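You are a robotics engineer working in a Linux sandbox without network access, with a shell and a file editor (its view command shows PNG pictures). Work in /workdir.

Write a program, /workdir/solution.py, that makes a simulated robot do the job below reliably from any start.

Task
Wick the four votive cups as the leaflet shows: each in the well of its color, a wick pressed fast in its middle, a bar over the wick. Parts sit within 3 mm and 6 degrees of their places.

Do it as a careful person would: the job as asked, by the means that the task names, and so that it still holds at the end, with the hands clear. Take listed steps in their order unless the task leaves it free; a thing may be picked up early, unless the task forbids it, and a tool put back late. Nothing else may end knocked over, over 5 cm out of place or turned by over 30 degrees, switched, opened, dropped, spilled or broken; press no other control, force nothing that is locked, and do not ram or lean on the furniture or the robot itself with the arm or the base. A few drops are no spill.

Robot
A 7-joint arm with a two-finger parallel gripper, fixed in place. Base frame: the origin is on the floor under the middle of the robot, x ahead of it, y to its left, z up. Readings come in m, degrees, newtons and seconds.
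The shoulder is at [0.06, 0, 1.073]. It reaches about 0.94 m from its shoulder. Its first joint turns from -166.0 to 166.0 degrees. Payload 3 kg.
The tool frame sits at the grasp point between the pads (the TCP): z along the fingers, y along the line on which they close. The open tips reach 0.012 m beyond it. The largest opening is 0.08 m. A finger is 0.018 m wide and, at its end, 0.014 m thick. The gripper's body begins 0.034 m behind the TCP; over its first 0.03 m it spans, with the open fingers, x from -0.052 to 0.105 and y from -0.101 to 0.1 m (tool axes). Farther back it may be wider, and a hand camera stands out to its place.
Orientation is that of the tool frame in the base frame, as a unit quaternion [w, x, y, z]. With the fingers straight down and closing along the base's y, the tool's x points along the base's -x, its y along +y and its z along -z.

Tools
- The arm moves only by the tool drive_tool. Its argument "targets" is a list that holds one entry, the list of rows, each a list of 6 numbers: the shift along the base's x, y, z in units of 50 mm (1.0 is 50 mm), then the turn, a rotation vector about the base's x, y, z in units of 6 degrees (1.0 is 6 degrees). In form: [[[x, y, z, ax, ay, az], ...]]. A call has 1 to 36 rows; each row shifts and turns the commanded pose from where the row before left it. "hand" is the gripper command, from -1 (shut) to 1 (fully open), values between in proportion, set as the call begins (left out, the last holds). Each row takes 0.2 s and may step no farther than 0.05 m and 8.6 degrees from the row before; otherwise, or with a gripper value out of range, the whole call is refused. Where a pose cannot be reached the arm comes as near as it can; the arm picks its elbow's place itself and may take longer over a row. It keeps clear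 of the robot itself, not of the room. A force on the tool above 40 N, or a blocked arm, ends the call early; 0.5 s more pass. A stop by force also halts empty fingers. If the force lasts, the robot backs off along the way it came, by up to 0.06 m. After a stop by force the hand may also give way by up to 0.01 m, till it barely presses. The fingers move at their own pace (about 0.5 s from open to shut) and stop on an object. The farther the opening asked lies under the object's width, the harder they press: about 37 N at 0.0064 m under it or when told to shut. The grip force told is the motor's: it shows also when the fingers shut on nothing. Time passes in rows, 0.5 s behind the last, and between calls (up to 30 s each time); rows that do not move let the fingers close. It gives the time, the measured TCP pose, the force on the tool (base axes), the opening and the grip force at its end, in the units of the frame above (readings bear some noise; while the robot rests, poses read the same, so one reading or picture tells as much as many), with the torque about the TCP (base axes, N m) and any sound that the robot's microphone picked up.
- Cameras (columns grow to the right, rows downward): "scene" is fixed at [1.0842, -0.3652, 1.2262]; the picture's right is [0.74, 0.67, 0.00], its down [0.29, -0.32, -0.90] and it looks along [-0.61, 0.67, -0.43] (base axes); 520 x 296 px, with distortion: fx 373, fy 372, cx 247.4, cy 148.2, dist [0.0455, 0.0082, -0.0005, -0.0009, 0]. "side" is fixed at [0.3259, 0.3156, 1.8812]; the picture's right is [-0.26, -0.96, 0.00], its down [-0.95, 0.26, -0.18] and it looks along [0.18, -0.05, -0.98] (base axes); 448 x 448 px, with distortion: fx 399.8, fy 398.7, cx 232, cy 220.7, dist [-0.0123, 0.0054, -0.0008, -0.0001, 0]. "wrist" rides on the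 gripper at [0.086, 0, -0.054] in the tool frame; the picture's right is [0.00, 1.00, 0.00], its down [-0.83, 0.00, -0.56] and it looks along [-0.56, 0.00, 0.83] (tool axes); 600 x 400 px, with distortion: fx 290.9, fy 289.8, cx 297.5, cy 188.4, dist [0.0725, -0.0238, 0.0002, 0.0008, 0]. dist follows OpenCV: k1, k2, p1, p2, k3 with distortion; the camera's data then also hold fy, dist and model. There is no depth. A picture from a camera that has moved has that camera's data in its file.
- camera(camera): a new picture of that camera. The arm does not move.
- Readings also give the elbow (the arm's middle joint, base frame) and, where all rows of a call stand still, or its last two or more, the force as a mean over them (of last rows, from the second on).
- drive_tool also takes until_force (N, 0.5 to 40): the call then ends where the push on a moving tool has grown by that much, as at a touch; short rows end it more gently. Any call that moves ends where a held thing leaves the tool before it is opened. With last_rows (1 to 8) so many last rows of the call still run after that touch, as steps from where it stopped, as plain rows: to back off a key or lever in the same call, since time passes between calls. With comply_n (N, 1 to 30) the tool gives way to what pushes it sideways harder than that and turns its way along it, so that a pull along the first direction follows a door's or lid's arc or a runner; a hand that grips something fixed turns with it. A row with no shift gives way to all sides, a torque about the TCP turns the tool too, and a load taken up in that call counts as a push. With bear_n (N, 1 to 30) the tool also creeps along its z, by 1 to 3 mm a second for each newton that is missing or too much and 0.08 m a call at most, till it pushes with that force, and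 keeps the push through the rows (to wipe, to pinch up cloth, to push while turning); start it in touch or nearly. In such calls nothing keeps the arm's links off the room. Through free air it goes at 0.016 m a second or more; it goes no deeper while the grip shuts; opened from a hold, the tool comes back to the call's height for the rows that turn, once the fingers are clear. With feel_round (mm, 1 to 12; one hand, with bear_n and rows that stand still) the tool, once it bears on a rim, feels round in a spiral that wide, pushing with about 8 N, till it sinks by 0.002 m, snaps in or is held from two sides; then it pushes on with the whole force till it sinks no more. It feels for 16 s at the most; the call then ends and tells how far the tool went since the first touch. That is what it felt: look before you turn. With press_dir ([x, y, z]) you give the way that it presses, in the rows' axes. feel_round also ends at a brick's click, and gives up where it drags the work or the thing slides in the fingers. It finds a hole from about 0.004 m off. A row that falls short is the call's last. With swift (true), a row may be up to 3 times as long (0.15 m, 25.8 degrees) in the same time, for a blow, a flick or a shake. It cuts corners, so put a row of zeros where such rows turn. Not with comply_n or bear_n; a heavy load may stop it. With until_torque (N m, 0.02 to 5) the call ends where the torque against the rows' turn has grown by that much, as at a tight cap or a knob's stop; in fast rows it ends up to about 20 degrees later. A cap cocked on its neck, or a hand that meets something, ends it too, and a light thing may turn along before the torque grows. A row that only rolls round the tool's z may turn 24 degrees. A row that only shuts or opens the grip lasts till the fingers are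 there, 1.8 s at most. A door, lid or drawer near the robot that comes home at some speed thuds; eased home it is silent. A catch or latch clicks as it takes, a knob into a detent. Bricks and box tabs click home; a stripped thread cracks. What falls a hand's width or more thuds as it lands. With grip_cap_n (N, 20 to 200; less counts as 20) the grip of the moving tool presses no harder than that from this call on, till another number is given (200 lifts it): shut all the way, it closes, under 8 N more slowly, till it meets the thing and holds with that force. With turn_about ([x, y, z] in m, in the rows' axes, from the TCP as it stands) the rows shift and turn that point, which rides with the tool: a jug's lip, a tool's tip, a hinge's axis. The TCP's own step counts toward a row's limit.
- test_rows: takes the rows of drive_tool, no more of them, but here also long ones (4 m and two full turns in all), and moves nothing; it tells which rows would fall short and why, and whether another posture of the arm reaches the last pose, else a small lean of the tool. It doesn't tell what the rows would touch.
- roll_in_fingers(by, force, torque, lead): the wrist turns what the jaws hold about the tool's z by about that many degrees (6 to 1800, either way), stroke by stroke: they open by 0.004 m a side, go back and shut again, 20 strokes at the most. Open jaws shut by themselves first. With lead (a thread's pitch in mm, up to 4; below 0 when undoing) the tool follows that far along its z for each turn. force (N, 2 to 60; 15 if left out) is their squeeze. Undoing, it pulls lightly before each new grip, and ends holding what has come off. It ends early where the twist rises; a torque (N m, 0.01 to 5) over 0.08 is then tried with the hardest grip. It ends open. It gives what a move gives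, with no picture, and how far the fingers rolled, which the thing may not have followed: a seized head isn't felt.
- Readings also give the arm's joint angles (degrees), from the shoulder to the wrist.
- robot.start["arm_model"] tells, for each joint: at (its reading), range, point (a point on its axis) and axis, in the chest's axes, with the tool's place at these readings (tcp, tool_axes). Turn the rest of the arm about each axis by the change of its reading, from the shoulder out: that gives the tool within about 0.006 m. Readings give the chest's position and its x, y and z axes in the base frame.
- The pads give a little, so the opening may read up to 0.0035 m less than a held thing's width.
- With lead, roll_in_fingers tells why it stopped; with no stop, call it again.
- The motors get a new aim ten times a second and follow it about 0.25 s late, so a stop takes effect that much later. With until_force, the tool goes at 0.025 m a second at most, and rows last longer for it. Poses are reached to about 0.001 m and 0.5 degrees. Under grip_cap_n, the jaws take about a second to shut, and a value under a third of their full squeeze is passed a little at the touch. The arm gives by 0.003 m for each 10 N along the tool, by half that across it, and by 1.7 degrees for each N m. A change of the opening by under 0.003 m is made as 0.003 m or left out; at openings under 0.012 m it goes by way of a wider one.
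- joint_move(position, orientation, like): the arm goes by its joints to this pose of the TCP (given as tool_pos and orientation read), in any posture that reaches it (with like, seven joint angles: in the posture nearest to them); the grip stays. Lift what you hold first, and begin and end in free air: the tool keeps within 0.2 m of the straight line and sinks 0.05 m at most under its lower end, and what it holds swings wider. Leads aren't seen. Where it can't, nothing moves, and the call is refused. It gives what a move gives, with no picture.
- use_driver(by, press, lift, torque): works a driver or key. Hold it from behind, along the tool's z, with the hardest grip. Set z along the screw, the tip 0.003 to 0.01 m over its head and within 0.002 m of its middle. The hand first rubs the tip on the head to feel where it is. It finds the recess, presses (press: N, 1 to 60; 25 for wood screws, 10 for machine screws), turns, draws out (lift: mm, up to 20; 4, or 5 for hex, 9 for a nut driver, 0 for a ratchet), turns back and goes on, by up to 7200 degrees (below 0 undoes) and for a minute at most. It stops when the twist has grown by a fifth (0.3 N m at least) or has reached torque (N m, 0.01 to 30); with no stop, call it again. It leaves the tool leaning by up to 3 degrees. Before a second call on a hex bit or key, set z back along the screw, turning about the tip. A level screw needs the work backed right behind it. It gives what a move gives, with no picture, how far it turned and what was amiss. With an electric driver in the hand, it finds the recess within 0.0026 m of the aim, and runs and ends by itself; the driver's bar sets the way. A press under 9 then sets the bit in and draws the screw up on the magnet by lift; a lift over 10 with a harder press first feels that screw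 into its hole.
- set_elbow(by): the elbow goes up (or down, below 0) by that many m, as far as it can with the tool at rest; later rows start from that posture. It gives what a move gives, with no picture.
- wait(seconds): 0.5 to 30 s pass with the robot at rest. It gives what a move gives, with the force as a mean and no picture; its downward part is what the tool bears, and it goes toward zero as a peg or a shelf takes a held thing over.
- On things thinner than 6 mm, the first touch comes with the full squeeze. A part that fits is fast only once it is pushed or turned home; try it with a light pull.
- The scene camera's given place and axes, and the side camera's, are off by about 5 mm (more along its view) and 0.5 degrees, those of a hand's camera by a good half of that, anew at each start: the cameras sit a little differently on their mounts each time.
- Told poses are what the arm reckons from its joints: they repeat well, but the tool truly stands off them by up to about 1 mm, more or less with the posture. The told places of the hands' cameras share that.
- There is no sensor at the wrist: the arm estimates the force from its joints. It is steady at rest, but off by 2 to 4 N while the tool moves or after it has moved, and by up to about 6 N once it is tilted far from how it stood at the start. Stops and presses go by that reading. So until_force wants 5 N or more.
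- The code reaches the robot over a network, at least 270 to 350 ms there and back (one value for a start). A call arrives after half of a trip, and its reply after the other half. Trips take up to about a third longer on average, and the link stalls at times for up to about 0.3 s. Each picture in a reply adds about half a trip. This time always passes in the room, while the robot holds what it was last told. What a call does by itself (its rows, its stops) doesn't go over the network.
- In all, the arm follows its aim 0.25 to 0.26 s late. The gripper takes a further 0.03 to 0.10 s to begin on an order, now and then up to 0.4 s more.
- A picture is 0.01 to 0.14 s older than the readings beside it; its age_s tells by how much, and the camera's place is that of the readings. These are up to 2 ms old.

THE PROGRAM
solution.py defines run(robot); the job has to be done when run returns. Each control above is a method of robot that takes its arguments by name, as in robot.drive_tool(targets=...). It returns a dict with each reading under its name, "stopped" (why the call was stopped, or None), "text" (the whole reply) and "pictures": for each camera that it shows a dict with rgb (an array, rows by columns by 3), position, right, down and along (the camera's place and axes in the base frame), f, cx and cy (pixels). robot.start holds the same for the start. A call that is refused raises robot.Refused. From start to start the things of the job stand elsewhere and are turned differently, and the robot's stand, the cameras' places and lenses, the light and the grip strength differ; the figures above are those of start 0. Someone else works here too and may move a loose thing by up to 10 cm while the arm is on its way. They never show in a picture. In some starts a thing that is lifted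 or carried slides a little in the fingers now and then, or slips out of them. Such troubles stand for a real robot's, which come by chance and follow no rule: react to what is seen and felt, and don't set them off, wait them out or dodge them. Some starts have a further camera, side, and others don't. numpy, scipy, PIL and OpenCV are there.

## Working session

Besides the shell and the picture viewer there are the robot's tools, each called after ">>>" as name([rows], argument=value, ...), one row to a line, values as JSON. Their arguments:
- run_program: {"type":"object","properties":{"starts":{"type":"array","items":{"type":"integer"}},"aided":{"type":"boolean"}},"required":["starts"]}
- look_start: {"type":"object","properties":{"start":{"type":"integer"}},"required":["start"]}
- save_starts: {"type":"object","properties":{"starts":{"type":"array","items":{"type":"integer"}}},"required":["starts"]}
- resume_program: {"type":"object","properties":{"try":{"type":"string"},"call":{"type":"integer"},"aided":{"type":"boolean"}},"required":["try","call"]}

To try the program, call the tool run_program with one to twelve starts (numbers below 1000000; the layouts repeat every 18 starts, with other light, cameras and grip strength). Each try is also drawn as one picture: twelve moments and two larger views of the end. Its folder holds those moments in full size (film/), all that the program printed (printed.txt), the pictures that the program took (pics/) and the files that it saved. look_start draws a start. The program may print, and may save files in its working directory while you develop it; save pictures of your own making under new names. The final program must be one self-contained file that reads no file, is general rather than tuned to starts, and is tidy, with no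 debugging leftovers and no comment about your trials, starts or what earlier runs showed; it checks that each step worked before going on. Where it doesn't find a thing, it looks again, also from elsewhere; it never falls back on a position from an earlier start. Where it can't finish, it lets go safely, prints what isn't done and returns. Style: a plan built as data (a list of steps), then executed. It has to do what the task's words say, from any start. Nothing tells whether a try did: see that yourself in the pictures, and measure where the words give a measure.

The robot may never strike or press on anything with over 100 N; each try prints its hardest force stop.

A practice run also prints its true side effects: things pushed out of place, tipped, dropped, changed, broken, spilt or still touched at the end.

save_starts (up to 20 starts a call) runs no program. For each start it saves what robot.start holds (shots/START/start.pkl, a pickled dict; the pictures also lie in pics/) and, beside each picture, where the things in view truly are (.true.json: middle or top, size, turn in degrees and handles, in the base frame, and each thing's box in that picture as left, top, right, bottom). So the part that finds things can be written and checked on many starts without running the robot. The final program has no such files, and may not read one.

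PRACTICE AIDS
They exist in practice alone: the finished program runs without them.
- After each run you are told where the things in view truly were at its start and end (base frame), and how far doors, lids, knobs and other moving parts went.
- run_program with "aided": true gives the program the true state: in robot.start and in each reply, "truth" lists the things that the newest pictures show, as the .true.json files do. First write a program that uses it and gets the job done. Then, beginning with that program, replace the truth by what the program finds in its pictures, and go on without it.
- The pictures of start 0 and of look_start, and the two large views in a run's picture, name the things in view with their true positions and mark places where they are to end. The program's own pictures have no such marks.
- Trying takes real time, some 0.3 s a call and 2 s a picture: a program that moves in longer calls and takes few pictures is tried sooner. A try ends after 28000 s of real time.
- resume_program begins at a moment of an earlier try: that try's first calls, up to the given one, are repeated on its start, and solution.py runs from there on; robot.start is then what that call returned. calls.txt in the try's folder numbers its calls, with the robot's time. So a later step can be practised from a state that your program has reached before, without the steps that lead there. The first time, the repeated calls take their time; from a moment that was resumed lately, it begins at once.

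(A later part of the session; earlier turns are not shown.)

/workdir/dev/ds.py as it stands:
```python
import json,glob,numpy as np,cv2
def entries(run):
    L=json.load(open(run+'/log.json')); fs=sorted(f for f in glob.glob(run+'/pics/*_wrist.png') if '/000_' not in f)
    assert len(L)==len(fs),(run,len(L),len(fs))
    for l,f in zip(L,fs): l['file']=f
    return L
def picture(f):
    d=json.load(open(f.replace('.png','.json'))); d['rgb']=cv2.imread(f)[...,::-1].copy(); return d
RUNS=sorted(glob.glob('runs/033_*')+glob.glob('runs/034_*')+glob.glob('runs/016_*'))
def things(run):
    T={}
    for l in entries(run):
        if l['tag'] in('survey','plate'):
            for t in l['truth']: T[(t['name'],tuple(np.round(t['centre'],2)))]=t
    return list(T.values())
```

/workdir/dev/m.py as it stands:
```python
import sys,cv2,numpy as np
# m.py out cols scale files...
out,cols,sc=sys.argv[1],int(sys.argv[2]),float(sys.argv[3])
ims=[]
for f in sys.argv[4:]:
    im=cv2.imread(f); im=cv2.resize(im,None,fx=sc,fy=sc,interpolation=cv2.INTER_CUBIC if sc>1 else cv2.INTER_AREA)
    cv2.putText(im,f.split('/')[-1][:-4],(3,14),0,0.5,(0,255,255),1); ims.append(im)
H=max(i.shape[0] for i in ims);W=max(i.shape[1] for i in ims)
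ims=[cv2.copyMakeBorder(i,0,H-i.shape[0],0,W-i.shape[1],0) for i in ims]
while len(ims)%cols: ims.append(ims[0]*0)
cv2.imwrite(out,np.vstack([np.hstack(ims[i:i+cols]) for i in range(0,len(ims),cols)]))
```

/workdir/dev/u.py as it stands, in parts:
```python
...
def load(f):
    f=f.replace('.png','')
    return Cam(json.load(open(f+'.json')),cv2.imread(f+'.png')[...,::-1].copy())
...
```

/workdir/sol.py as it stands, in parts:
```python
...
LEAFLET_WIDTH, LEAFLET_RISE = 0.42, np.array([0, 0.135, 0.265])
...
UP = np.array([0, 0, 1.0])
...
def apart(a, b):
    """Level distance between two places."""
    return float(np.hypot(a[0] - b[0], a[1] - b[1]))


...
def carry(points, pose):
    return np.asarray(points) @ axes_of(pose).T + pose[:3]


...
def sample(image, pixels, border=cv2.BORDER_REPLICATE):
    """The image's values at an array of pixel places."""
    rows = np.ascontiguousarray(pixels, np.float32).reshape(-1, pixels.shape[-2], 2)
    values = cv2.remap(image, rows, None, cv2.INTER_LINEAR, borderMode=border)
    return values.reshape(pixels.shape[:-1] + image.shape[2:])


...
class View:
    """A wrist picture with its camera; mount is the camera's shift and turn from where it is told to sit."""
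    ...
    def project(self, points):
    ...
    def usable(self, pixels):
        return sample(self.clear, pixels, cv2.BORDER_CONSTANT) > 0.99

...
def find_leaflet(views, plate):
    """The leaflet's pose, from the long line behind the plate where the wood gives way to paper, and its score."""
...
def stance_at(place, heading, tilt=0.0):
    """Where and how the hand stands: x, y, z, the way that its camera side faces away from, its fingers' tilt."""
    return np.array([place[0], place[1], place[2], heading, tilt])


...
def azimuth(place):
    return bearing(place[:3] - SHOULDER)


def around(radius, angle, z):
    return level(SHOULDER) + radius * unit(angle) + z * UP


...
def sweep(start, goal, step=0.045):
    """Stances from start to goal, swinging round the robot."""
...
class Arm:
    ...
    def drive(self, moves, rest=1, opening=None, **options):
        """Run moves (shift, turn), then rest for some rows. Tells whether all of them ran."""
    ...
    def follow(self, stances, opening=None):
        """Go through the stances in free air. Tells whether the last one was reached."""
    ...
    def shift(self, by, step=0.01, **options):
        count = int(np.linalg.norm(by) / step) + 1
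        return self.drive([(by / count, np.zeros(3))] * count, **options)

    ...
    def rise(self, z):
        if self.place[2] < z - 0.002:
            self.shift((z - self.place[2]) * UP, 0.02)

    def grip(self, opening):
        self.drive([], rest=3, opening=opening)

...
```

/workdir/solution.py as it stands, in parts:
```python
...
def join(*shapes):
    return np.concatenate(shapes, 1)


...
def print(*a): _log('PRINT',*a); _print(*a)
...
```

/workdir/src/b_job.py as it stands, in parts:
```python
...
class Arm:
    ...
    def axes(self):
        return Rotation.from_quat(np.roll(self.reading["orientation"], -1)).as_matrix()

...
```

```bash
cd /workdir && cat dev/head.py; ls dev; ls runs | head -50 | tr '\n' ' '
```

```text
import numpy as np, json
from scipy.spatial.transform import Rotation as Rot
SH=np.array([0.06,0,1.073])
def frame(h,t): return (Rot.from_euler('ZY',[h,-t],degrees=True).as_matrix())@np.diag([-1.,1,-1])
def polar(p): return np.hypot(p[0]-SH[0],p[1]), np.degrees(np.arctan2(p[1],p[0]-SH[0]))
def cart(r,az,z): return np.array([SH[0]+r*np.cos(np.radians(az)),r*np.sin(np.radians(az)),z])
def unit(h): return np.array([np.cos(np.radians(h)),np.sin(np.radians(h)),0])
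class Arm:
    def __init__(s,robot):
        s.r=robot; s.last=robot.start; s.p=np.array(s.last['tool_pos']); q=s.last['orientation']; R=Rot.from_quat(q[1:]+q[:1]).as_matrix(); s.h=np.degrees(np.arctan2(-R[1,0],-R[0,0])); s.t=0.; s.log=[]; s.go(s.p); s.last=robot.drive_tool(targets=[[[0,0,0,*(Rot.from_matrix(frame(s.h,0)@R.T).as_rotvec(degrees=True)/6)]]])
    def go(s,p,h=None,t=None,step=0.045,hold=1,**kw):
        h=s.h if h is None else h; t=s.t if t is None else t; p=np.array(p,float)
        a=np.array([*polar(s.p),s.p[2],s.h,s.t]); b=np.array([*polar(p),p[2],h,t])
        n=int(max(1,np.ceil(np.linalg.norm(p-s.p)*1.1/step),np.ceil(np.hypot(h-s.h,t-s.t)/8)))
        Q=[a+(b-a)*i/n for i in range(n+1)]; rows=[]
        for u,v in zip(Q,Q[1:]):
            rows.append(list((cart(*v[:3])-cart(*u[:3]))/0.05)+list(Rot.from_matrix(frame(*v[3:])@frame(*u[3:]).T).as_rotvec(degrees=True)/6))
        rows+=[[0]*6]*hold
        while rows:
            s.last=s.r.drive_tool(targets=[rows[:36]],**kw); rows=rows[36:]
        m=np.array(s.last['tool_pos']); s.h,s.t=h,t
        if s.last['stopped']: 
            s.p=np.array([p[0],p[1],m[2]]) if 'until_force' in kw else m
            if 'as much as was asked' not in s.last['stopped']: print('STOP',s.last['time_s'],s.last['stopped'])
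        else: s.p=p if np.linalg.norm(m-p)<0.003 or kw.get('press') else m
        if 'heard' in s.last['text']: print('HEARD',s.last['time_s'],[x for x in s.last['text'].split('\n') if 'heard' in x])
        return s.last
    def up(s,z): s.go([s.p[0],s.p[1],z],step=0.03)
    def pic(s,tag):
        l={**s.last,**s.r.camera(camera='wrist')}
        s.log.append(dict(tag=tag,**{k:l[k] for k in('time_s','tool_pos','orientation','opening','joint angles','truth')}))
        json.dump(s.log,open('log.json','w'))
        return l
def near(l,name,p):
    ts=[t for t in l['truth'] if name in t['name']]
    ts.sort(key=lambda t:np.linalg.norm(np.array(t['centre'][:2])-p[:2]))
    return ts[0] if ts else None
def wrap(h,az,sym): return az+((h-az+sym/2)%sym-sym/2)

def probe(a,k,w):
    h=a.h
    a.go([w[0],w[1],0.90],h,0,hand=0.85); a.go([w[0],w[1],0.804],step=0.02); a.go(a.p,hand=-1,hold=3); a.up(0.90)
    p=cart(0.60,polar(w)[1],1.05)
    a.go(p); out=[]
    for t in (40,75,110):
        a.go(p,h,t); l=a.pic('tip'); c=near(l,k,a.p); wk=near(l,'wick',a.p); out.append((c['tilt'],wk and wk['tilt']))
        if wk is None or abs(wk['tilt']-c['tilt'])>8: break
    a.go(p,h,0); print('PROBE',k,out)
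    a.go([w[0],w[1],0.90]); a.up(0.825); a.go([w[0],w[1],0.801],step=0.002,until_force=6); a.go(a.p,hand=0.8,hold=3); a.up(0.92)
def rel(a,d,n=1,hold=2,**kw):
    a.last=a.r.drive_tool(targets=[[list(np.array(d)/n/0.05)+[0,0,0]]*n+[[0]*6]*hold],**kw)
    a.p=a.p+d
def bring(a,p,w):
    h=a.h
    a.go([p[0],p[1],0.92],h,0,hand=-0.3); a.go([p[0],p[1],0.807],step=0.02); a.go(a.p,hand=-1,hold=3); a.up(0.92)
    a.go([w[0],w[1],0.92]); a.up(0.885); l=a.pic('o'); d=np.array(near(l,'wick',a.p)['centre'])-l['tool_pos']; c=np.array(near(l,'cup',a.p)['centre'])
    a.go([*(c-d)[:2],0.836],step=0.015); return -d[2]+0.7955
def qprobe(a,k,w):
    h=a.h; w=np.array(near(a.pic('q'),k,np.array(w))['centre'])
    a.go([w[0],w[1],0.87],h,0,hand=0.85); a.go([w[0],w[1],0.804],step=0.02); a.go(a.p,hand=-1,hold=3); a.up(0.90)
    a.go([w[0],w[1],0.92],h,44); l=a.pic('tip'); c=near(l,k,a.p); wk=near(l,'wick',a.p); ok=abs(wk['tilt']-c['tilt'])<8
    a.go([w[0],w[1],0.90],h,0); a.up(0.825); l=a.pic('x'); d=np.array(near(l,k,a.p)['centre'])-l['tool_pos']
    a.go([*(w-d)[:2],0.815],step=0.004); a.go([*a.p[:2],0.795],step=0.002,until_force=5)
    if a.last['tool_pos'][2]>0.808: a.last=a.r.drive_tool(targets=[[[0]*6]*2],bear_n=8,feel_round=4); a.p=np.array(a.last['tool_pos'])
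    a.go(a.p,hand=0.8,hold=3); a.up(0.87); l=a.pic('x')
    print('   PROBE',k,'BONDED' if ok else 'loose',near(l,k,a.p)['centre'],near(l,'wick',a.p)['centre'],near(l,'wick',a.p)['tilt'])
    return ok
a.png
aided.py
b.png
base.py
build.sh
collect.py
ds.py
exp.py
exp2.py
exp3.py
exp4.py
exp5.py
exp6.py
head.py
m.py
m_scene.png
m_side.png
m_wrist.png
mont.py
mounts.pkl
plan.py
stat.py
t1.py
t10.py
t2.py
t3.py
t4.pkl
t4.py
t5.py
t6.py
t7.py
t8.py
t9.py
tr.py
u.py
vis.py
002_start3 003_start3 004_start3 005_start3 006_start3 007_start3 008_start3 009_start3 010_start3 011_start3 012_start3 013_start3 014_start3 015_start20 015_start21 016_start20 016_start21 017_start20 018_start20 019_start20 020_start3 021_start3 022_start3 023_start3 024_start3 025_start3 026_start21 027_start21 028_start21 029_start21 030_start3 031_start21 032_start3 033_start36 033_start37 033_start38 033_start40 033_start41 033_start42 033_start43 033_start44 033_start45 034_start46 034_start47 034_start48 034_start49 034_start50 034_start51 034_start52 034_start53 
```

```bash
cd /workdir && for f in exp3 exp4 exp5 exp6; do echo "== $f"; cat dev/$f.py | cut -c1-220 | head -40; done | head -120; for r in 024_start3 025_start3 027_start21 028_start21 029_start21 030_start3 031_start21 032_start3; do echo "== $r"; head -c 700 runs/$r/printed.txt; done
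```

```text
== exp3
def run(robot):
    a=A(robot); R=a.R; cup=a.p*[1,1,0]+[-0.0005,0.0005,0]
    def st(tag):
        l=a.last; print(tag,np.round((a.p-cup)*1000,1).tolist(),l['force'],[x for x in l['text'].split('\n') if 'heard' in x or 'went' in x] or '',end=' | ')
    def rel(d,n=1,hold=2,turn=0,**kw):
        a.last=robot.drive_tool(targets=[[list(np.array(d)/n/0.05)+[0,0,turn/n/6]]*n+[[0]*6]*hold],**kw); a.p=np.array(a.last['tool_pos'])
    def see():
        l=robot.camera(camera='wrist'); c=T(l,'cup',a.p); w=T(l,'wick',a.p); print('wick',w['centre'],w['foot_top_z'],w['tilt'],'cup',c['centre'],c['yaw'],c['tilt'])
    a.go(cup+[0,0,0.84],R,step=0.01); a.go(cup+[0,0,0.8295],R,step=0.002); st('above'); see()
    rel([0,0,0],1,3,hand=-0.6); st('let go'); see(); robot.wait(seconds=3); see()
    rel([0,0,0],1,3,hand=-1); st('shut'); see()
    for k in range(10):
        rel([0,0,-0.0006],1,3); st('down'); see()
    for k in range(12):
        rel([0,0,0.0008],1,3); st('up'); see()
== exp4
def run(robot):
    a=Arm(robot)
    W=(('red',(0.362,0.698)),('blue',(0.41,0.627)),('green',(0.458,0.555)),('white',(0.506,0.483)))
    P=((0.569,0.375),(0.694,0.447),(0.741,0.241),(0.815,0.212))
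    for (k,w),p,m in zip(W,P,MODES):
        z=bring(a,p,w)
        if m=='drop': a.up(z+0.003)
        else:
            a.go([*a.p[:2],0.812],step=0.002,until_force=5)
            if m!='touch':
                a.last=robot.drive_tool(targets=[[[0]*6]*10],bear_n=m[1]); print(k,m,a.last['force'],a.last['tool_pos'])
                if m[0]=='unload': rel(a,np.array([0,0,m[1]/1900]),5)
        a.last=robot.drive_tool(targets=[[[0]*6]*3],hand=-0.5); print('  open',a.last['tool_pos'],a.last['force']); a.p=np.array(a.last['tool_pos']); a.up(0.92)
    for k,w in W[::-1]: probe(a,k,np.array(w))
MODES=['drop','touch',('load',12),('unload',24)]
== exp5
def run(robot):
    a=Arm(robot); w=np.array([0.41,0.627]); a.go([*w,0.90])
    for mode,x in PLAN:
        c=np.array(near(a.pic('x'),'wick',w)['centre']); ey=unit(a.h+90)
        if mode=='top':
            a.go([*(c+ey*0.006)[:2],0.852],hand=-1,step=0.02,hold=4); a.go([*a.p[:2],0.835],step=0.001,until_force=5); z=a.p[2]
            l=robot.drive_tool(targets=[[[0]*6]*10],bear_n=x); t=near(a.pic('x'),'wick',w); print('top',x,z,l['force'],l['tool_pos'],t['centre'],t['tilt'])
            robot.drive_tool(targets=[[[0,0,0.04,0,0,0]]*int(x/4+4)]); a.last=robot.drive_tool(targets=[[[0]*6]]); a.p=np.array(a.last['tool_pos']); a.up(0.87)
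        if mode=='side':
            a.go([*(c-ey*0.022)[:2],0.86],hand=-1,step=0.02,hold=4); a.up(0.839); a.go([*(c-ey*(0.0152-x))[:2],0.839],step=0.001); l=a.pic('x'); t=near(l,'wick',w); print('side',x,l['force'],t['centre'],t['tilt'],near(l,
            a.go([*(c-ey*0.022)[:2],0.839],step=0.002); a.up(0.87)
        if not qprobe(a,'blue',w): return
PLAN=[('side',0.001),('side',0.002),('side',0.003),('side',0.005),('side',0.008),('side',0.012)]
== exp6
def run(robot):
    a=Arm(robot); rng=np.random.default_rng(SEED); a.go([a.p[0],a.p[1],0.84],step=0.02)
    c=np.array([*CUP,0]); out=open('trials.txt','w'); h=a.h
    def rows(R,**kw):
        a.last=robot.drive_tool(targets=[[list(np.array(r)/0.05)+[0,0,0] for r in R]],**kw); return a.last
    Z=[0,0,0]
    def sync(): a.p=np.array(a.last['tool_pos'])
    a.go(c+[0,0,0.8255],step=0.003); rows([Z]*2,hand=-0.6); sync()
    for i in range(N):
        d,m=CASES[i%len(CASES)]
        a.go(c+[0,0,0.825],hold=1,step=0.02,hand=-0.6); rows([Z]*3,hand=-1); z0=a.last['tool_pos'][2]
        rows([[0.003,0,0],[-0.006,0,0],[0.003,0,0],[0,0,0.01],[0,0,0.01]]); sync()
        a.go(c+[0,0,z0+0.005],step=0.01)
        if m=='top':
            a.go(c+[0,0,z0+0.003],step=0.002,hold=0); rows([Z]*2,hand=-0.6); sync(); a.up(0.86); t=c+unit(h+90)*0.006
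            a.go(t+[0,0,0.85],hand=-1,hold=3); a.go(t+[0,0,0.8454],step=0.002,hold=0); l=rows([[0,0,-d/4000]]*4+[Z]*2); f=l['force']; rows([[0,0,d/4000]]*4+[[0,0,0.005]]*2)
        else:
            a.go(c+[0,0,z0],step=0.002,hold=0); l=rows([[0,0,-d/4000]]*4+[Z]*2); f=l['force']
            if m=='unload': rows([[0,0,d/6000]]*6)
            if m=='light': rows([[0,0,(d-1.5)/6000]]*6)
            if m=='again': rows([[0,0,(d+1)/6000]]*6+[Z,[0,0,-0.00125],[0,0,-0.00125],Z])
            if m=='regrip': rows([[0,0,d/6000]]*6); rows([Z]*2,hand=-0.6); rows([Z]*3,hand=-1); rows([[0,0,-0.00075]]*2+[Z])
            rows([Z]*2,hand=-0.6)
        sync(); a.go(c+[0,0,0.86],step=0.02,hand=0.85,hold=2); a.go(c+[0,0,0.804],step=0.02); rows([Z]*3,hand=-1); a.go(c+[0,0,0.86],step=0.02,hold=0)
        a.go(c+[0,0,0.88],h,44); l=robot.camera(camera='wrist'); cp=near(l,'cup',c); w=near(l,'wick',c); ok=abs(cp['tilt']-w['tilt'])<8
        out.write(json.dumps(dict(i=i,ok=int(ok),d=d,m=m,f=f,z0=z0,t=(cp['tilt'],w['tilt'])))+'\n'); out.flush()
        a.go(c+[0,0,0.86],h,0,hold=0); a.go(c+[0,0,0.816],step=0.02); a.go(c+[0,0,0.802],step=0.002,until_force=5)
        if a.last['tool_pos'][2]>0.807: a.last=a.r.drive_tool(targets=[[[0]*6]*2],bear_n=8,feel_round=4); sync()
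        rows([Z]*2,hand=0.85); sync(); a.go(c+[0,0,0.85],step=0.02,hold=0)
SEED=1;CUP=(0.4575,0.5547)
CASES=[(1,'load'),(2,'unload'),(4,'load'),(4,'unload'),(12,'load'),(12,'unload'),(12,'light'),(12,'again'),(12,'regrip'),(1.5,'top'),(4,'top'),(12,'top')];N=60
== 024_start3
wick [0.458, 0.554, 0.799] 154.0 0 cup [0.457, 0.554, 0.782] -150.0 0
wick [0.458, 0.554, 0.799] 154.0 0 cup [0.457, 0.554, 0.782] -150.0 0
tw+ [-0.1, -0.2, 828.4] [-1.2, 0.2, -0.6]  | wick [0.458, 0.554, 0.798] 162.0 0 cup [0.457, 0.554, 0.781] -142.0 0
tw- [0.5, -0.4, 829.1] [-0.7, 1.1, -0.3]  | wick [0.459, 0.554, 0.799] 154.0 0 cup [0.458, 0.554, 0.778] -147.0 0
up [-0.1, -0.3, 841.4] [-1.0, 0.2, 0.0]  | wick [0.458, 0.554, 0.812] 154.0 0 cup [0.458, 0.554, 0.778] -147.0 0
shake [-0.1, -0.3, 841.4] [-1.7, 0.4, -1.0]  | wick [0.458, 0.554, 0.812] 154.0 0 cup [0.458, 0.554, 0.778] -147.0 0
shake [-0.1, -0.3, 841.4] [-1.7, -0.7, 0.1]  | wick [0.458, 0.554, 0.811] 154.0 0 cup [0.458, 0.554, == 025_start3
above [-0.4, -0.3, 829.2] [-0.9, -0.4, 0.6]  | wick [0.457, 0.555, 0.799] [0.762, 0.837] 0 cup [0.457, 0.554, 0.778] -150.0 0
let go [0.6, -0.2, 829.4] [-1.1, -0.4, 0.7]  | wick [0.458, 0.555, 0.795] [0.758, 0.833] 0 cup [0.457, 0.554, 0.778] -150.0 0
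wick [0.458, 0.555, 0.795] [0.758, 0.833] 0 cup [0.457, 0.554, 0.778] -150.0 0
shut [0.6, -0.2, 829.4] [-0.9, -0.6, 0.8]  | wick [0.458, 0.554, 0.796] [0.758, 0.833] 0 cup [0.457, 0.554, 0.778] -150.0 0
down [0.6, -0.2, 829.4] [-1.1, -0.7, 3.2]  | wick [0.458, 0.555, 0.796] [0.758, 0.833] 0 cup [0.457, 0.554, 0.778] -150.0 0
down [0.6, -0.2, 829.3] [-1.1, -0.4, 3.4]  | wick [0.458, 0.554, 0.795] [0.758, 0.833] 0 cup [0.457, 0.554, 0.778] -150.0== 027_start21
  open [0.3616, 0.6976, 0.8288] [0.3, 0.2, 1.0]
  open [0.4099, 0.6272, 0.8267] [-0.3, 0.4, 1.1]
green ('load', 12) [-2.4, -2.4, 11.8] [0.4578, 0.5554, 0.8278]
  open [0.4577, 0.5553, 0.8279] [-0.5, 0.4, 0.8]
white ('unload', 24) [-5.5, -4.3, 23.8] [0.5063, 0.484, 0.8278]
  open [0.5059, 0.4823, 0.8271] [-0.2, 0.6, 0.8]
PROBE white [(40, 67)]
PROBE green [(40, 66)]
PROBE blue [(40, 68)]
PROBE red [(40, 68)]
== 028_start21
PROBE red [(40, 67)]
PROBE blue [(40, 40), (75, 75), (92, 92)]
PROBE green [(40, 66)]
PROBE white [(40, 67)]
== 029_start21
top 6 0.8454 [-0.9, -0.5, 6.1] [0.4074, 0.6325, 0.8452] [0.41, 0.627, 0.795] 0
   PROBE blue loose [0.41, 0.628, 0.778] [0.409, 0.627, 0.795] 0
== 030_start3
== 031_start21
side 0.001 [0.3, -0.4, -0.3] [0.41, 0.627, 0.796] 0 0
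   PROBE blue BONDED [0.411, 0.627, 0.778] [0.411, 0.627, 0.795] 0
side 0.002 [-0.8, -0.2, 0.5] [0.411, 0.627, 0.796] 1 1
   PROBE blue loose [0.41, 0.626, 0.778] [0.41, 0.626, 0.795] 0
== 032_start3
```

```bash
cd /workdir && python3 - <<'E'
import json,collections,glob
for f in sorted(glob.glob('runs/*/trials.txt')):
    T=[json.loads(l) for l in open(f)]
    print(f,len(T),list(T[0].keys()))
    if 'm' in T[0] and 'd' in T[0]:
        D=collections.defaultdict(list)
        for t in T: D[(t['d'],t['m'])].append((t['ok'],t['f'][2]))
        for k,v in D.items(): print('  ',k,''.join(str(a) for a,b in v),[b for a,b in v])
E
cat runs/030_start3/solution.py | tail -32 | cut -c1-240; head -3 runs/030_start3/trials.txt
```

```text
runs/030_start3/trials.txt 70 ['i', 'ok', 'd', 'hold', 'nd', 'nu', 'off', 'p1', 'f', 'cup', 'cy', 'w', 'wy', 'wt']
runs/032_start3/trials.txt 60 ['i', 'ok', 'd', 'm', 'f', 'z0', 't']
   (1, 'load') 00111 [3.3, 2.4, 2.4, 3.5, 1.1]
   (2, 'unload') 01111 [2.7, 5.8, 3.9, 4.9, 3.9]
   (4, 'load') 00011 [7.8, 6.1, 8.2, 8.3, 8.2]
   (4, 'unload') 10100 [7.1, 9.8, 7.7, 8.1, 5.5]
   (12, 'load') 00101 [22.3, 26.5, 23.4, 22.0, 22.6]
   (12, 'unload') 00000 [20.5, 21.7, 21.7, 23.6, 22.2]
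   (12, 'light') 01111 [21.0, 20.3, 23.2, 22.9, 21.2]
   (12, 'again') 00100 [20.9, 23.5, 21.1, 23.3, 21.1]
   (12, 'regrip') 00100 [18.6, 22.4, 23.1, 22.1, 23.0]
   (1.5, 'top') 11111 [4.1, 4.1, 5.0, 5.7, 4.3]
   (4, 'top') 10100 [6.4, 3.9, 9.2, 8.0, 10.4]
   (12, 'top') 01011 [2.6, 18.6, 4.5, 21.3, 19.0]
    a.go([p[0],p[1],0.92],h,0,hand=-0.3); a.go([p[0],p[1],0.807],step=0.02); a.go(a.p,hand=-1,hold=3); a.up(0.92)
    a.go([w[0],w[1],0.92]); a.up(0.885); l=a.pic('o'); d=np.array(near(l,'wick',a.p)['centre'])-l['tool_pos']; c=np.array(near(l,'cup',a.p)['centre'])
    a.go([*(c-d)[:2],0.836],step=0.015); return -d[2]+0.7955
def qprobe(a,k,w):
    h=a.h; w=np.array(near(a.pic('q'),k,np.array(w))['centre'])
    a.go([w[0],w[1],0.87],h,0,hand=0.85); a.go([w[0],w[1],0.804],step=0.02); a.go(a.p,hand=-1,hold=3); a.up(0.90)
    a.go([w[0],w[1],0.92],h,44); l=a.pic('tip'); c=near(l,k,a.p); wk=near(l,'wick',a.p); ok=abs(wk['tilt']-c['tilt'])<8
    a.go([w[0],w[1],0.90],h,0); a.up(0.825); l=a.pic('x'); d=np.array(near(l,k,a.p)['centre'])-l['tool_pos']
    a.go([*(w-d)[:2],0.815],step=0.004); a.go([*a.p[:2],0.795],step=0.002,until_force=5)
    if a.last['tool_pos'][2]>0.808: a.last=a.r.drive_tool(targets=[[[0]*6]*2],bear_n=8,feel_round=4); a.p=np.array(a.last['tool_pos'])
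    a.go(a.p,hand=0.8,hold=3); a.up(0.87); l=a.pic('x')
    print('   PROBE',k,'BONDED' if ok else 'loose',near(l,k,a.p)['centre'],near(l,'wick',a.p)['centre'],near(l,'wick',a.p)['tilt'])
    return ok
def run(robot):
    a=Arm(robot); rng=np.random.default_rng(SEED); a.go([a.p[0],a.p[1],0.84],step=0.02)
    c=np.array(near(a.pic('x'),'cup',a.p)['centre']); c=np.array([*CUP,0]); out=open('trials.txt','w')
    def rows(R,**kw):
        a.last=robot.drive_tool(targets=[[list(np.array(r)/0.05)+[0,0,0] for r in R]],**kw); return a.last
    Z=[0,0,0]
    for i in range(N):
        a.p=np.array(a.last['tool_pos'])
        a.go(c+[0,0,0.8255],step=0.003,hold=1,hand=-1); rows([Z]*2,hand=-0.6); a.p=np.array(a.last['tool_pos']); a.go(c+[0,0,0.825],hold=1); rows([Z]*3,hand=-1)
        z0=a.last['tool_pos'][2]; a.p=np.array(a.last['tool_pos']); a.up(0.845)
        off=rng.uniform(-1.2,1.2,2); d=rng.choice([1,2,3,5,8,12,15]); hold=rng.choice([0,2,8]); nd=rng.choice([1,3,8]); nu=rng.choice([1,3,10])
        a.go(c+[*off/1000,z0+0.005],step=0.01); a.go(c+[*off/1000,z0],step=0.002,hold=0); p0=np.array(a.last['tool_pos'])
        if hold: l=rows([[0,0,-d/1000/nd]]*nd+[Z]*(hold-1)); f=l['force']; p1=l['tool_pos']; rows([[0,0,d/1000/nu]]*nu)
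        else: l=rows([[0,0,-d/1000/nd]]*nd+[[0,0,d/1000/nu]]*nu); f=l['force']; p1=l['tool_pos']
        rows([[0,0,0.0015]]*3); l=robot.camera(camera='wrist'); cp=near(l,'cup',c); w=near(l,'wick',c); ok=cp['foot_top_z'][0]>0.7535
        out.write(json.dumps(dict(i=i,ok=int(ok),d=int(d),hold=int(hold),nd=int(nd),nu=int(nu),off=np.round(off,1).tolist(),p1=np.round((p1-c)*1000,1).tolist(),f=f,cup=cp['centre'],cy=cp['yaw'],w=w['centre'],wy=w['yaw'],wt=w['tilt']))+'\n')
        rows([[0,0,-0.0015]]*3)
        if ok: rows([[0.002,0,0],[-0.004,0,0],[0.002,0,0]])
SEED=1;N=70;CUP=(0.4575,0.5547)
{"i": 0, "ok": 0, "d": 1, "hold": 0, "nd": 8, "nu": 10, "off": [0.0, 1.1], "p1": [0.1, 1.0, 825.1], "f": [-1.4, 0.2, 1.8], "cup": [0.457, 0.554, 0.778], "cy": -150.0, "w": [0.458, 0.555, 0.801], "wy": 154.0, "wt": 0}
{"i": 1, "ok": 0, "d": 2, "hold": 8, "nd": 1, "nu": 3, "off": [-0.5, -0.2], "p1": [-1.1, 0.1, 825.0], "f": [-1.6, -1.1, 4.7], "cup": [0.457, 0.554, 0.778], "cy": -150.0, "w": [0.457, 0.553, 0.8], "wy": 154.0, "wt": 0}
{"i": 2, "ok": 0, "d": 15, "hold": 8, "nd": 8, "nu": 3, "off": [0.1, -1.1], "p1": [1.0, 0.7, 824.7], "f": [-4.5, -5.1, 26.1], "cup": [0.457, 0.554, 0.778], "cy": -150.0, "w": [0.457, 0.552, 0.8], "wy": 154.0, "wt": 1}
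```

```bash
cd /workdir && ls runs/035_start58/pics | head -30 | tr '\n' ' '; python3 dev/m.py dev/a.png 2 1.3 runs/035_start58/pics/005_wrist.png runs/035_start58/pics/007_wrist.png runs/035_start54/pics/005_wrist.png runs/035_start54/pics/034_wrist.png; ls *.png dev/*.png
```

```text
000_scene.json 000_scene.png 000_side.json 000_side.png 000_wrist.json 000_wrist.png 002_wrist.json 002_wrist.png 005_wrist.json 005_wrist.png 007_wrist.json 007_wrist.png 010_wrist.json 010_wrist.png 013_wrist.json 013_wrist.png 017_wrist.json 017_wrist.png 020_wrist.json 020_wrist.png 023_wrist.json 023_wrist.png 025_wrist.json 025_wrist.png 029_wrist.json 029_wrist.png 031_wrist.json 031_wrist.png 035_wrist.json 035_wrist.png dev/a.png
dev/b.png
dev/m_scene.png
dev/m_side.png
dev/m_wrist.png[ WARN:0@0.050] global loadsave.cpp:275 findDecoder imread_('runs/035_start54/pics/034_wrist.png'): can't open/read file: check file path/integrity
Traceback (most recent call last):
  File "/workdir/dev/m.py", line 6, in <module>
    im=cv2.imread(f); im=cv2.resize(im,None,fx=sc,fy=sc,interpolation=cv2.INTER_CUBIC if sc>1 else cv2.INTER_AREA)
                         ~~~~~~~~~~^^^^^^^^^^^^^^^^^^^^^^^^^^^^^^^^^^^^^^^^^^^^^^^^^^^^^^^^^^^^^^^^^^^^^^^^^^^^^^^
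cv2.error: OpenCV(4.12.0) /io/opencv/modules/imgproc/src/resize.cpp:4208: error: (-215:Assertion failed) !ssize.empty() in function 'resize'

ls: cannot access '*.png': No such file or directory
```

View /workdir/dev/a.png

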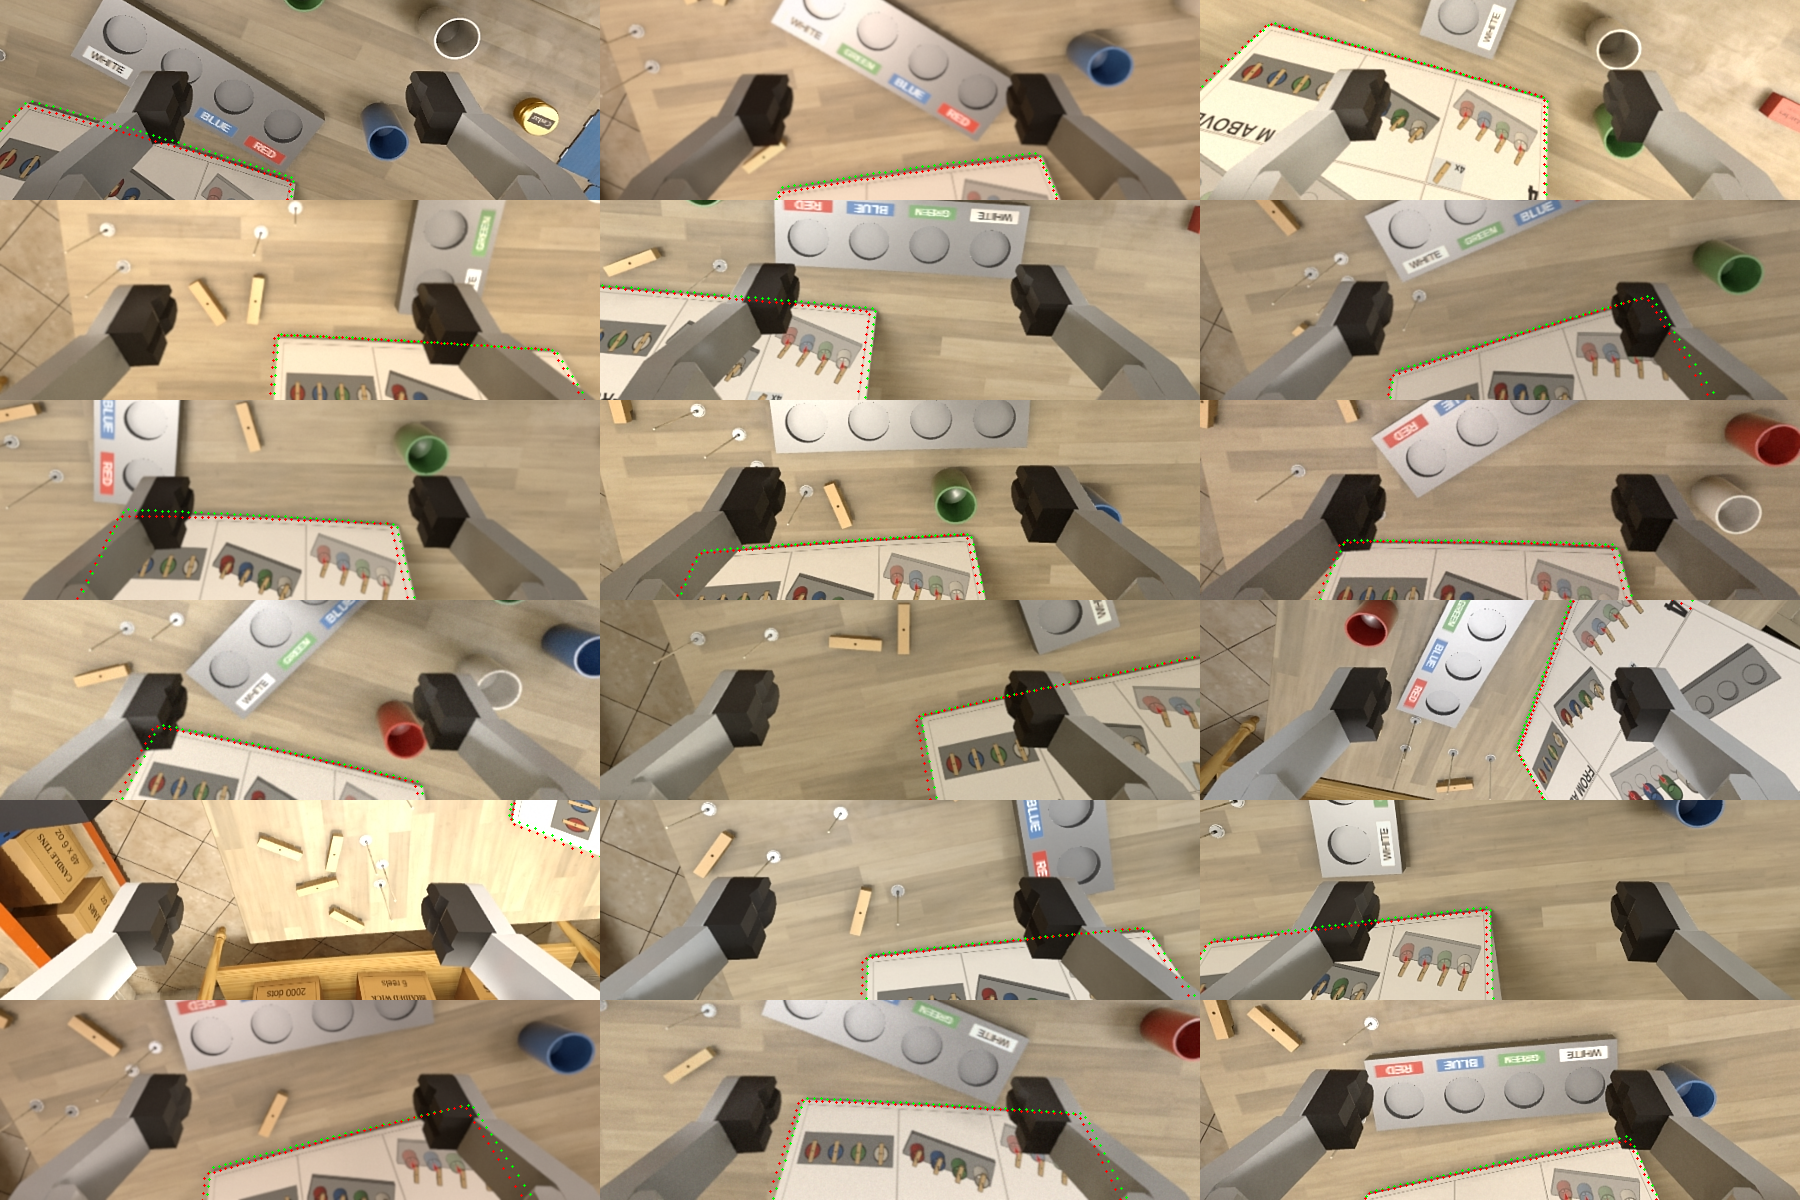

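```bash
cd /workdir && cat > dev/t11.py <<'E'
import sys; sys.path.insert(0,'dev'); sys.path.insert(0,'src')
from ds import *; from a_vision import *
run=sys.argv[1]; E=entries(run)
T=[t for l in E for t in l['truth'] or [] if 'leaf' in t['name'] or 'sheet' in t['name'] or 'card' in t['name']]
print(T[:1], {t['name'] for l in E for t in l['truth'] or []})
mount=np.array(json.load(open(run+'/mount.json')))
views=[View(picture(l['file']),mount,l['opening']) for l in E]
P=[t for t in E[0]['truth']+E[1]['truth']+E[2]['truth'] if 'plate' in t['name']][0]
plate=max(map(find_plate,views[:10]),key=lambda f:f[1])[0]
lf,s=find_leaflet(views[:8],plate)
u,v=np.meshgrid(np.linspace(-0.23,0.23,920),np.linspace(1.05,-0.05,650))
pts=carry(u[...,None]*[1,0,0]+v[...,None]*LEAFLET_RISE,lf)
acc=np.zeros(pts.shape); w=np.zeros(u.shape)+1e9
for vw,l in zip(views,E):
    px=vw.project(pts); ok=vw.usable(px); d=np.linalg.norm(pts-vw.place,axis=-1)
    b=ok&(d<w)&(((pts-vw.place)@vw.axes[:,2])>0.05)
    if l['n']>21: continue
    acc[b]=sample(cv2.imread(l['file']).astype(np.float32),px)[b]; w[b]=d[b]
cv2.imwrite('dev/a.png',acc.astype(np.uint8))
E
python3 dev/t11.py runs/035_start54
```

```text
[{'name': 'leaflet', 'centre': [0.827, 0.612, 0.873], 'size': [0.42, 0.193, 0.265], 'yaw': -44.0, 'tilt': 0, 'foot_top_z': [0.74, 1.005]}] {'pouring plate', 'leaflet', 'green votive cup', 'blue votive cup', 'sealed travel tin', 'blue mailer right inner wall', 'white votive cup', 'match pack', 'votive wick', 'red votive cup', 'centering bar'}
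```

View /workdir/dev/a.png

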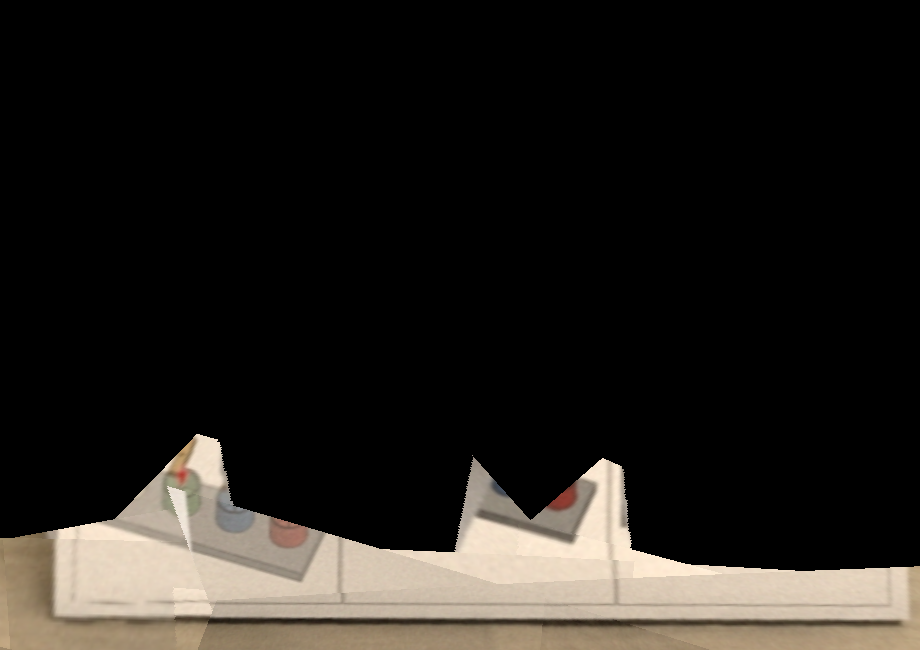

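```bash
cd /workdir && cat > dev/exp7.py <<'E'

def near(l,name,p):
    ts=sorted((t for t in l['truth'] if name in t['name']),key=lambda t:apart(t['centre'],p)); return ts[0] if ts else None
def run(robot):
    a=Arm(robot); out=open('trials.txt','w'); c=np.array([*CUP,0]); Z=np.zeros(3)
    def rows(R,**kw):
        a.reading=robot.drive_tool(targets=[[list(np.array(r)/0.05)+[0,0,0] for r in R]],**kw); return a.reading
    def dz(mm,n): return [UP*mm/1000/n]*n
    def to(z,**k): a.shift(c+z*UP-a.place,0.004,**k)
    to(0.84); to(0.8265)
    for i in range(N):
        m=MODES[i%len(MODES)]; zg=0.842 if m=='tip' else 0.825
        a.grip(0.016); to(zg); a.drive([],rest=6,opening=0,grip_cap_n=20 if m=='cap20' else 200)
        rows([[0.003,0,0],[-0.006,0,0],[0.003,0,0],UP*0.01,UP*0.012,Z]); to(zg+0.005); to(zg+0.0015)
        if m!='nore': a.grip(0.016); to(zg); a.grip(0)
        else: to(zg)
        P=[a.place]; A=[a.axes]
        if m=='one': rows(dz(-2.5,1)+dz(0,1)+dz(5.5,2)+[Z]); f=[0,0,0]
        else:
            d={'hard':14}.get(m,2.5); n={'slow':25,'hard':28}.get(m,4)
            f=rows(dz(-d,n)+[Z]*2)['force']; P.append(a.place); A.append(a.axes)
            if m in('dwell','hard'): f=robot.wait(seconds=12)['force']
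            if m=='reopen': rows(dz(d,4)); a.grip(0.016); a.grip(0); d=0
            rows(dz(d+3,n)+[Z])
        P.append(a.place); A.append(a.axes)
        l=robot.camera(camera='wrist'); cp=near(l,'cup',c); w=near(l,'wick',c)
        out.write(json.dumps(dict(i=i,m=m,ok=int(cp['foot_top_z'][0]>0.7528),f=f,P=np.round((np.array(P)-c)*1000,1).tolist(),
            A=[np.round(Rotation.from_matrix(x@A[0].T).as_rotvec(degrees=True),2).tolist() for x in A[1:]],cup=cp['centre'],w=w['centre'],wt=w['tilt']))+'\n'); out.flush()
        to(zg+0.001)
    a.grip(0.02); a.rise(0.95); h=azimuth(a.place)
    a.follow(sweep(a.stance,stance_at(around(0.55,h,1.1),h+180,-5))); robot.camera(camera='wrist')
import json
CUP=(-0.1177,0.6622); MODES='base slow dwell hard one nore cap20 tip reopen'.split(); N=63
E
cat sol.py dev/exp7.py > solution.py; sed -n 120,128p runs/035_start58/calls.txt
```

```text
120 239.3 s drive_tool
121 239.7 s camera
122 240.2 s camera
123 241.7 s drive_tool
124 242.0 s camera
125 244.3 s drive_tool
126 246.4 s drive_tool
127 248.1 s drive_tool
128 249.3 s drive_tool
```

>>> resume_program(try="035_start58", call=123, aided=true)

```text
start 58: the program ran to its end; ended at 1872 s after 839 calls; force stops 0; side effects: none; picture: runs/036_start58/film.png
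truly, at the start (base frame, m): pouring plate middle [0.011, 0.654, 0.75], turned 1.0 degrees; white votive cup middle [-0.153, 0.51, 0.766], turned 112.0 degrees; votive wick middle [0.274, 0.728, 0.777], turned 17.0 degrees; centering bar middle [0.361, 0.532, 0.747], turned 109.0 degrees; green votive cup middle [0.26, 0.593, 0.766], turned -113.0 degrees; votive wick middle [0.299, 0.528, 0.777], turned -14.0 degrees; centering bar middle [0.389, 0.724, 0.747], turned 25.0 degrees; blue votive cup middle [-0.057, 0.419, 0.766], turned 61.0 degrees; votive wick middle [0.439, 0.579, 0.777], turned 26.0 degrees; centering bar middle [0.433, 0.412, 0.747], turned 128.0 degrees; red votive cup middle [0.099, 0.507, 0.766], turned -19.0 degrees; votive wick middle [0.533, 0.517, 0.777], turned 75.0 degrees; centering bar middle [0.543, 0.405, 0.747], turned 93.0 degrees
truly, at the end (base frame, m): pouring plate middle [0.011, 0.654, 0.75], turned 1.0 degrees; white votive cup middle [-0.117, 0.664, 0.778], turned 75.0 degrees; votive wick middle [0.274, 0.728, 0.777], turned 17.0 degrees; centering bar middle [0.361, 0.532, 0.747], turned 109.0 degrees; green votive cup middle [-0.032, 0.665, 0.778], turned 8.0 degrees; votive wick middle [-0.118, 0.663, 0.796], turned 31.0 degrees; centering bar middle [0.389, 0.724, 0.747], turned 25.0 degrees; blue votive cup middle [0.054, 0.666, 0.778], turned 52.0 degrees; votive wick middle [0.439, 0.579, 0.777], turned 26.0 degrees; centering bar middle [0.433, 0.412, 0.747], turned 128.0 degrees; red votive cup middle [0.14, 0.667, 0.778], turned -18.0 degrees; votive wick middle [0.533, 0.517, 0.777], turned 75.0 degrees; centering bar middle [0.543, 0.405, 0.747], turned 93.0 degrees
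truly, parts that move: blue mailer right inner wall turns from 90 (shut) to 0 (open) degrees: 0 at the start, 0 to 0 on the way, 0 at the end
```

```bash
cd /workdir && python3 - <<'E'
import json,collections
T=[json.loads(l) for l in open('runs/036_start58/trials.txt')]
D=collections.defaultdict(list)
for t in T: D[t['m']].append(t)
for k,v in D.items(): print(k,''.join(str(t['ok']) for t in v),[t['f'][2] for t in v])
for t in T[:27]: print(t['m'],t['ok'],t['f'],t['P'],t['A'],t['wt'])
E
ls runs/036_start58/pics | tail -2
```

```text
base 0100001 [6.7, 6.0, 6.1, 5.1, 5.6, 5.7, 6.7]
slow 1100101 [6.4, 7.3, 6.8, 8.5, 5.9, 7.3, 7.6]
dwell 0100000 [7.2, 5.1, 4.9, 6.7, 6.8, 5.7, 4.8]
hard 0000000 [25.5, 25.9, 28.0, 23.0, 26.9, 25.3, 25.3]
one 1000001 [0, 0, 0, 0, 0, 0, 0]
nore 1000001 [6.0, 6.4, 4.5, 5.5, 8.1, 4.9, 5.7]
cap20 1000100 [4.2, 6.6, 8.1, 7.5, 8.4, 9.2, 8.2]
tip 1010010 [6.0, 8.2, 5.0, 7.5, 7.1, 6.6, 5.6]
reopen 1000001 [5.4, 5.2, 5.5, 5.9, 5.0, 5.4, 8.6]
base 0 [-3.3, 1.2, 6.7] [[-0.6, 0.1, 825.2], [-0.7, 0.1, 825.1], [-0.2, 0.1, 828.6]] [[0.24, 0.08, -0.08], [-0.08, 0.08, -0.08]] 0
slow 1 [-1.9, -0.3, 6.4] [[0.3, 0.4, 824.7], [0.2, 0.6, 824.7], [0.3, 0.4, 826.6]] [[0.16, 0.0, -0.0], [0.0, 0.0, 0.0]] 0
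dwell 0 [-1.1, -0.7, 7.2] [[0.5, 0.6, 825.0], [0.3, 0.9, 824.8], [0.4, 0.8, 828.5]] [[0.16, 0.0, -0.0], [0.08, 0.08, -0.0]] 0
hard 0 [-0.3, -2.2, 25.5] [[-0.7, -0.3, 825.2], [-1.2, 1.5, 824.9], [-0.2, -0.1, 827.8]] [[0.48, 0.17, 0.0], [-0.08, 0.08, 0.08]] 1
one 1 [0, 0, 0] [[0.0, 0.1, 825.0], [-0.2, 0.0, 827.1]] [[0.0, 0.0, 0.0]] 0
nore 1 [-0.2, -2.1, 6.0] [[0.9, 0.0, 824.9], [0.8, 0.2, 824.9], [0.8, 0.1, 827.5]] [[0.0, 0.0, 0.0], [0.0, 0.0, 0.0]] 0
cap20 1 [-0.4, -0.4, 4.2] [[0.6, 0.2, 825.2], [0.3, 0.6, 824.2], [0.5, 0.0, 827.5]] [[0.16, 0.0, -0.0], [0.0, 0.0, 0.0]] 0
tip 1 [-0.6, -1.2, 6.0] [[0.1, -0.2, 841.8], [-0.4, 0.1, 841.7], [-0.1, -0.1, 845.1]] [[0.0, 0.0, 0.0], [0.0, 0.0, 0.0]] 0
reopen 1 [-0.7, -0.1, 5.4] [[-0.5, 0.3, 825.2], [-0.6, 0.5, 825.0], [-0.6, 0.2, 828.2]] [[0.0, 0.0, 0.0], [0.0, 0.0, 0.0]] 0
base 1 [-1.8, -0.7, 6.0] [[0.1, -0.1, 825.2], [0.1, 0.1, 825.1], [0.0, 0.0, 828.2]] [[0.0, 0.0, 0.0], [0.0, 0.0, 0.0]] 0
slow 1 [-1.2, -1.7, 7.3] [[0.0, 0.6, 825.5], [-0.1, 1.0, 825.4], [-0.2, 0.8, 827.7]] [[0.0, 0.0, 0.0], [-0.16, -0.0, 0.0]] 0
dwell 1 [-0.7, 0.1, 5.1] [[0.1, 0.1, 824.6], [0.0, 0.3, 824.4], [0.0, 0.3, 827.8]] [[0.0, 0.0, 0.0], [0.0, 0.0, 0.0]] 0
hard 0 [2.5, -3.2, 25.9] [[-0.3, -0.5, 825.7], [-0.7, 1.4, 825.4], [-0.4, -0.5, 827.6]] [[0.4, 0.41, -0.0], [-0.17, 0.48, -0.0]] 1
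one 0 [0, 0, 0] [[-0.2, -0.1, 824.7], [-0.2, -0.3, 828.2]] [[0.0, 0.0, 0.0]] 0
nore 0 [-0.6, -1.6, 6.4] [[0.1, 0.3, 825.9], [0.0, 0.4, 824.5], [-0.3, 0.3, 828.5]] [[0.0, 0.0, 0.0], [0.0, 0.0, 0.0]] 0
cap20 0 [-2.2, 1.1, 6.6] [[-0.1, 1.1, 825.4], [-0.3, 1.2, 825.3], [0.3, 0.4, 828.7]] [[0.0, 0.0, 0.0], [0.0, 0.0, 0.0]] 1
tip 0 [-2.8, 0.5, 8.2] [[-0.1, -0.1, 842.2], [-0.6, 0.3, 842.1], [0.1, -0.1, 844.6]] [[0.0, 0.0, 0.0], [0.0, 0.0, 0.0]] 0
reopen 0 [-2.3, -0.6, 5.2] [[0.3, 0.0, 824.7], [0.2, -0.3, 824.6], [0.0, 0.1, 828.1]] [[0.08, -0.08, 0.0], [0.0, 0.0, 0.0]] 0
base 0 [-2.0, 1.3, 6.1] [[-0.3, 0.1, 824.7], [-0.2, 0.5, 824.6], [0.4, 0.0, 827.9]] [[0.16, 0.0, 0.08], [0.0, 0.0, 0.0]] 0
slow 0 [-1.9, 0.9, 6.8] [[0.3, 0.0, 824.3], [0.1, 0.2, 824.2], [0.1, 0.2, 827.5]] [[0.08, -0.08, 0.0], [0.0, 0.0, 0.0]] 0
dwell 0 [-1.6, 1.0, 4.9] [[0.0, 0.6, 824.8], [-0.2, 0.8, 824.7], [0.3, 0.0, 828.1]] [[-0.08, -0.08, 0.0], [0.0, -0.0, -0.08]] 0
hard 0 [1.7, -3.0, 28.0] [[-0.2, 0.3, 825.6], [-1.0, 1.7, 825.3], [-0.5, -0.3, 827.1]] [[0.49, 0.0, 0.08], [-0.08, 0.08, 0.0]] 2
one 0 [0, 0, 0] [[0.3, 0.4, 825.3], [0.7, 0.1, 828.0]] [[0.0, 0.0, 0.0]] 0
nore 0 [-0.2, 0.0, 4.5] [[-0.7, -0.4, 825.3], [-0.9, -0.2, 825.2], [-0.5, -0.4, 828.2]] [[-0.08, -0.08, 0.0], [0.0, 0.0, 0.0]] 0
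cap20 0 [0.3, -1.2, 8.1] [[-0.2, 0.0, 825.8], [-0.4, 0.2, 825.6], [0.0, 0.4, 828.6]] [[-0.08, -0.08, 0.0], [0.0, 0.0, 0.0]] 0
tip 1 [-0.2, 1.1, 5.0] [[0.3, 0.1, 842.6], [0.0, 0.3, 842.6], [0.1, 0.2, 845.3]] [[0.0, 0.0, 0.0], [-0.16, -0.0, 0.0]] 0
reopen 0 [-2.4, 1.3, 5.5] [[0.4, -0.1, 825.3], [0.4, -0.3, 825.2], [0.0, -0.3, 828.2]] [[0.16, 0.0, -0.0], [0.0, 0.0, 0.0]] 0
994_wrist.json
994_wrist.png
```

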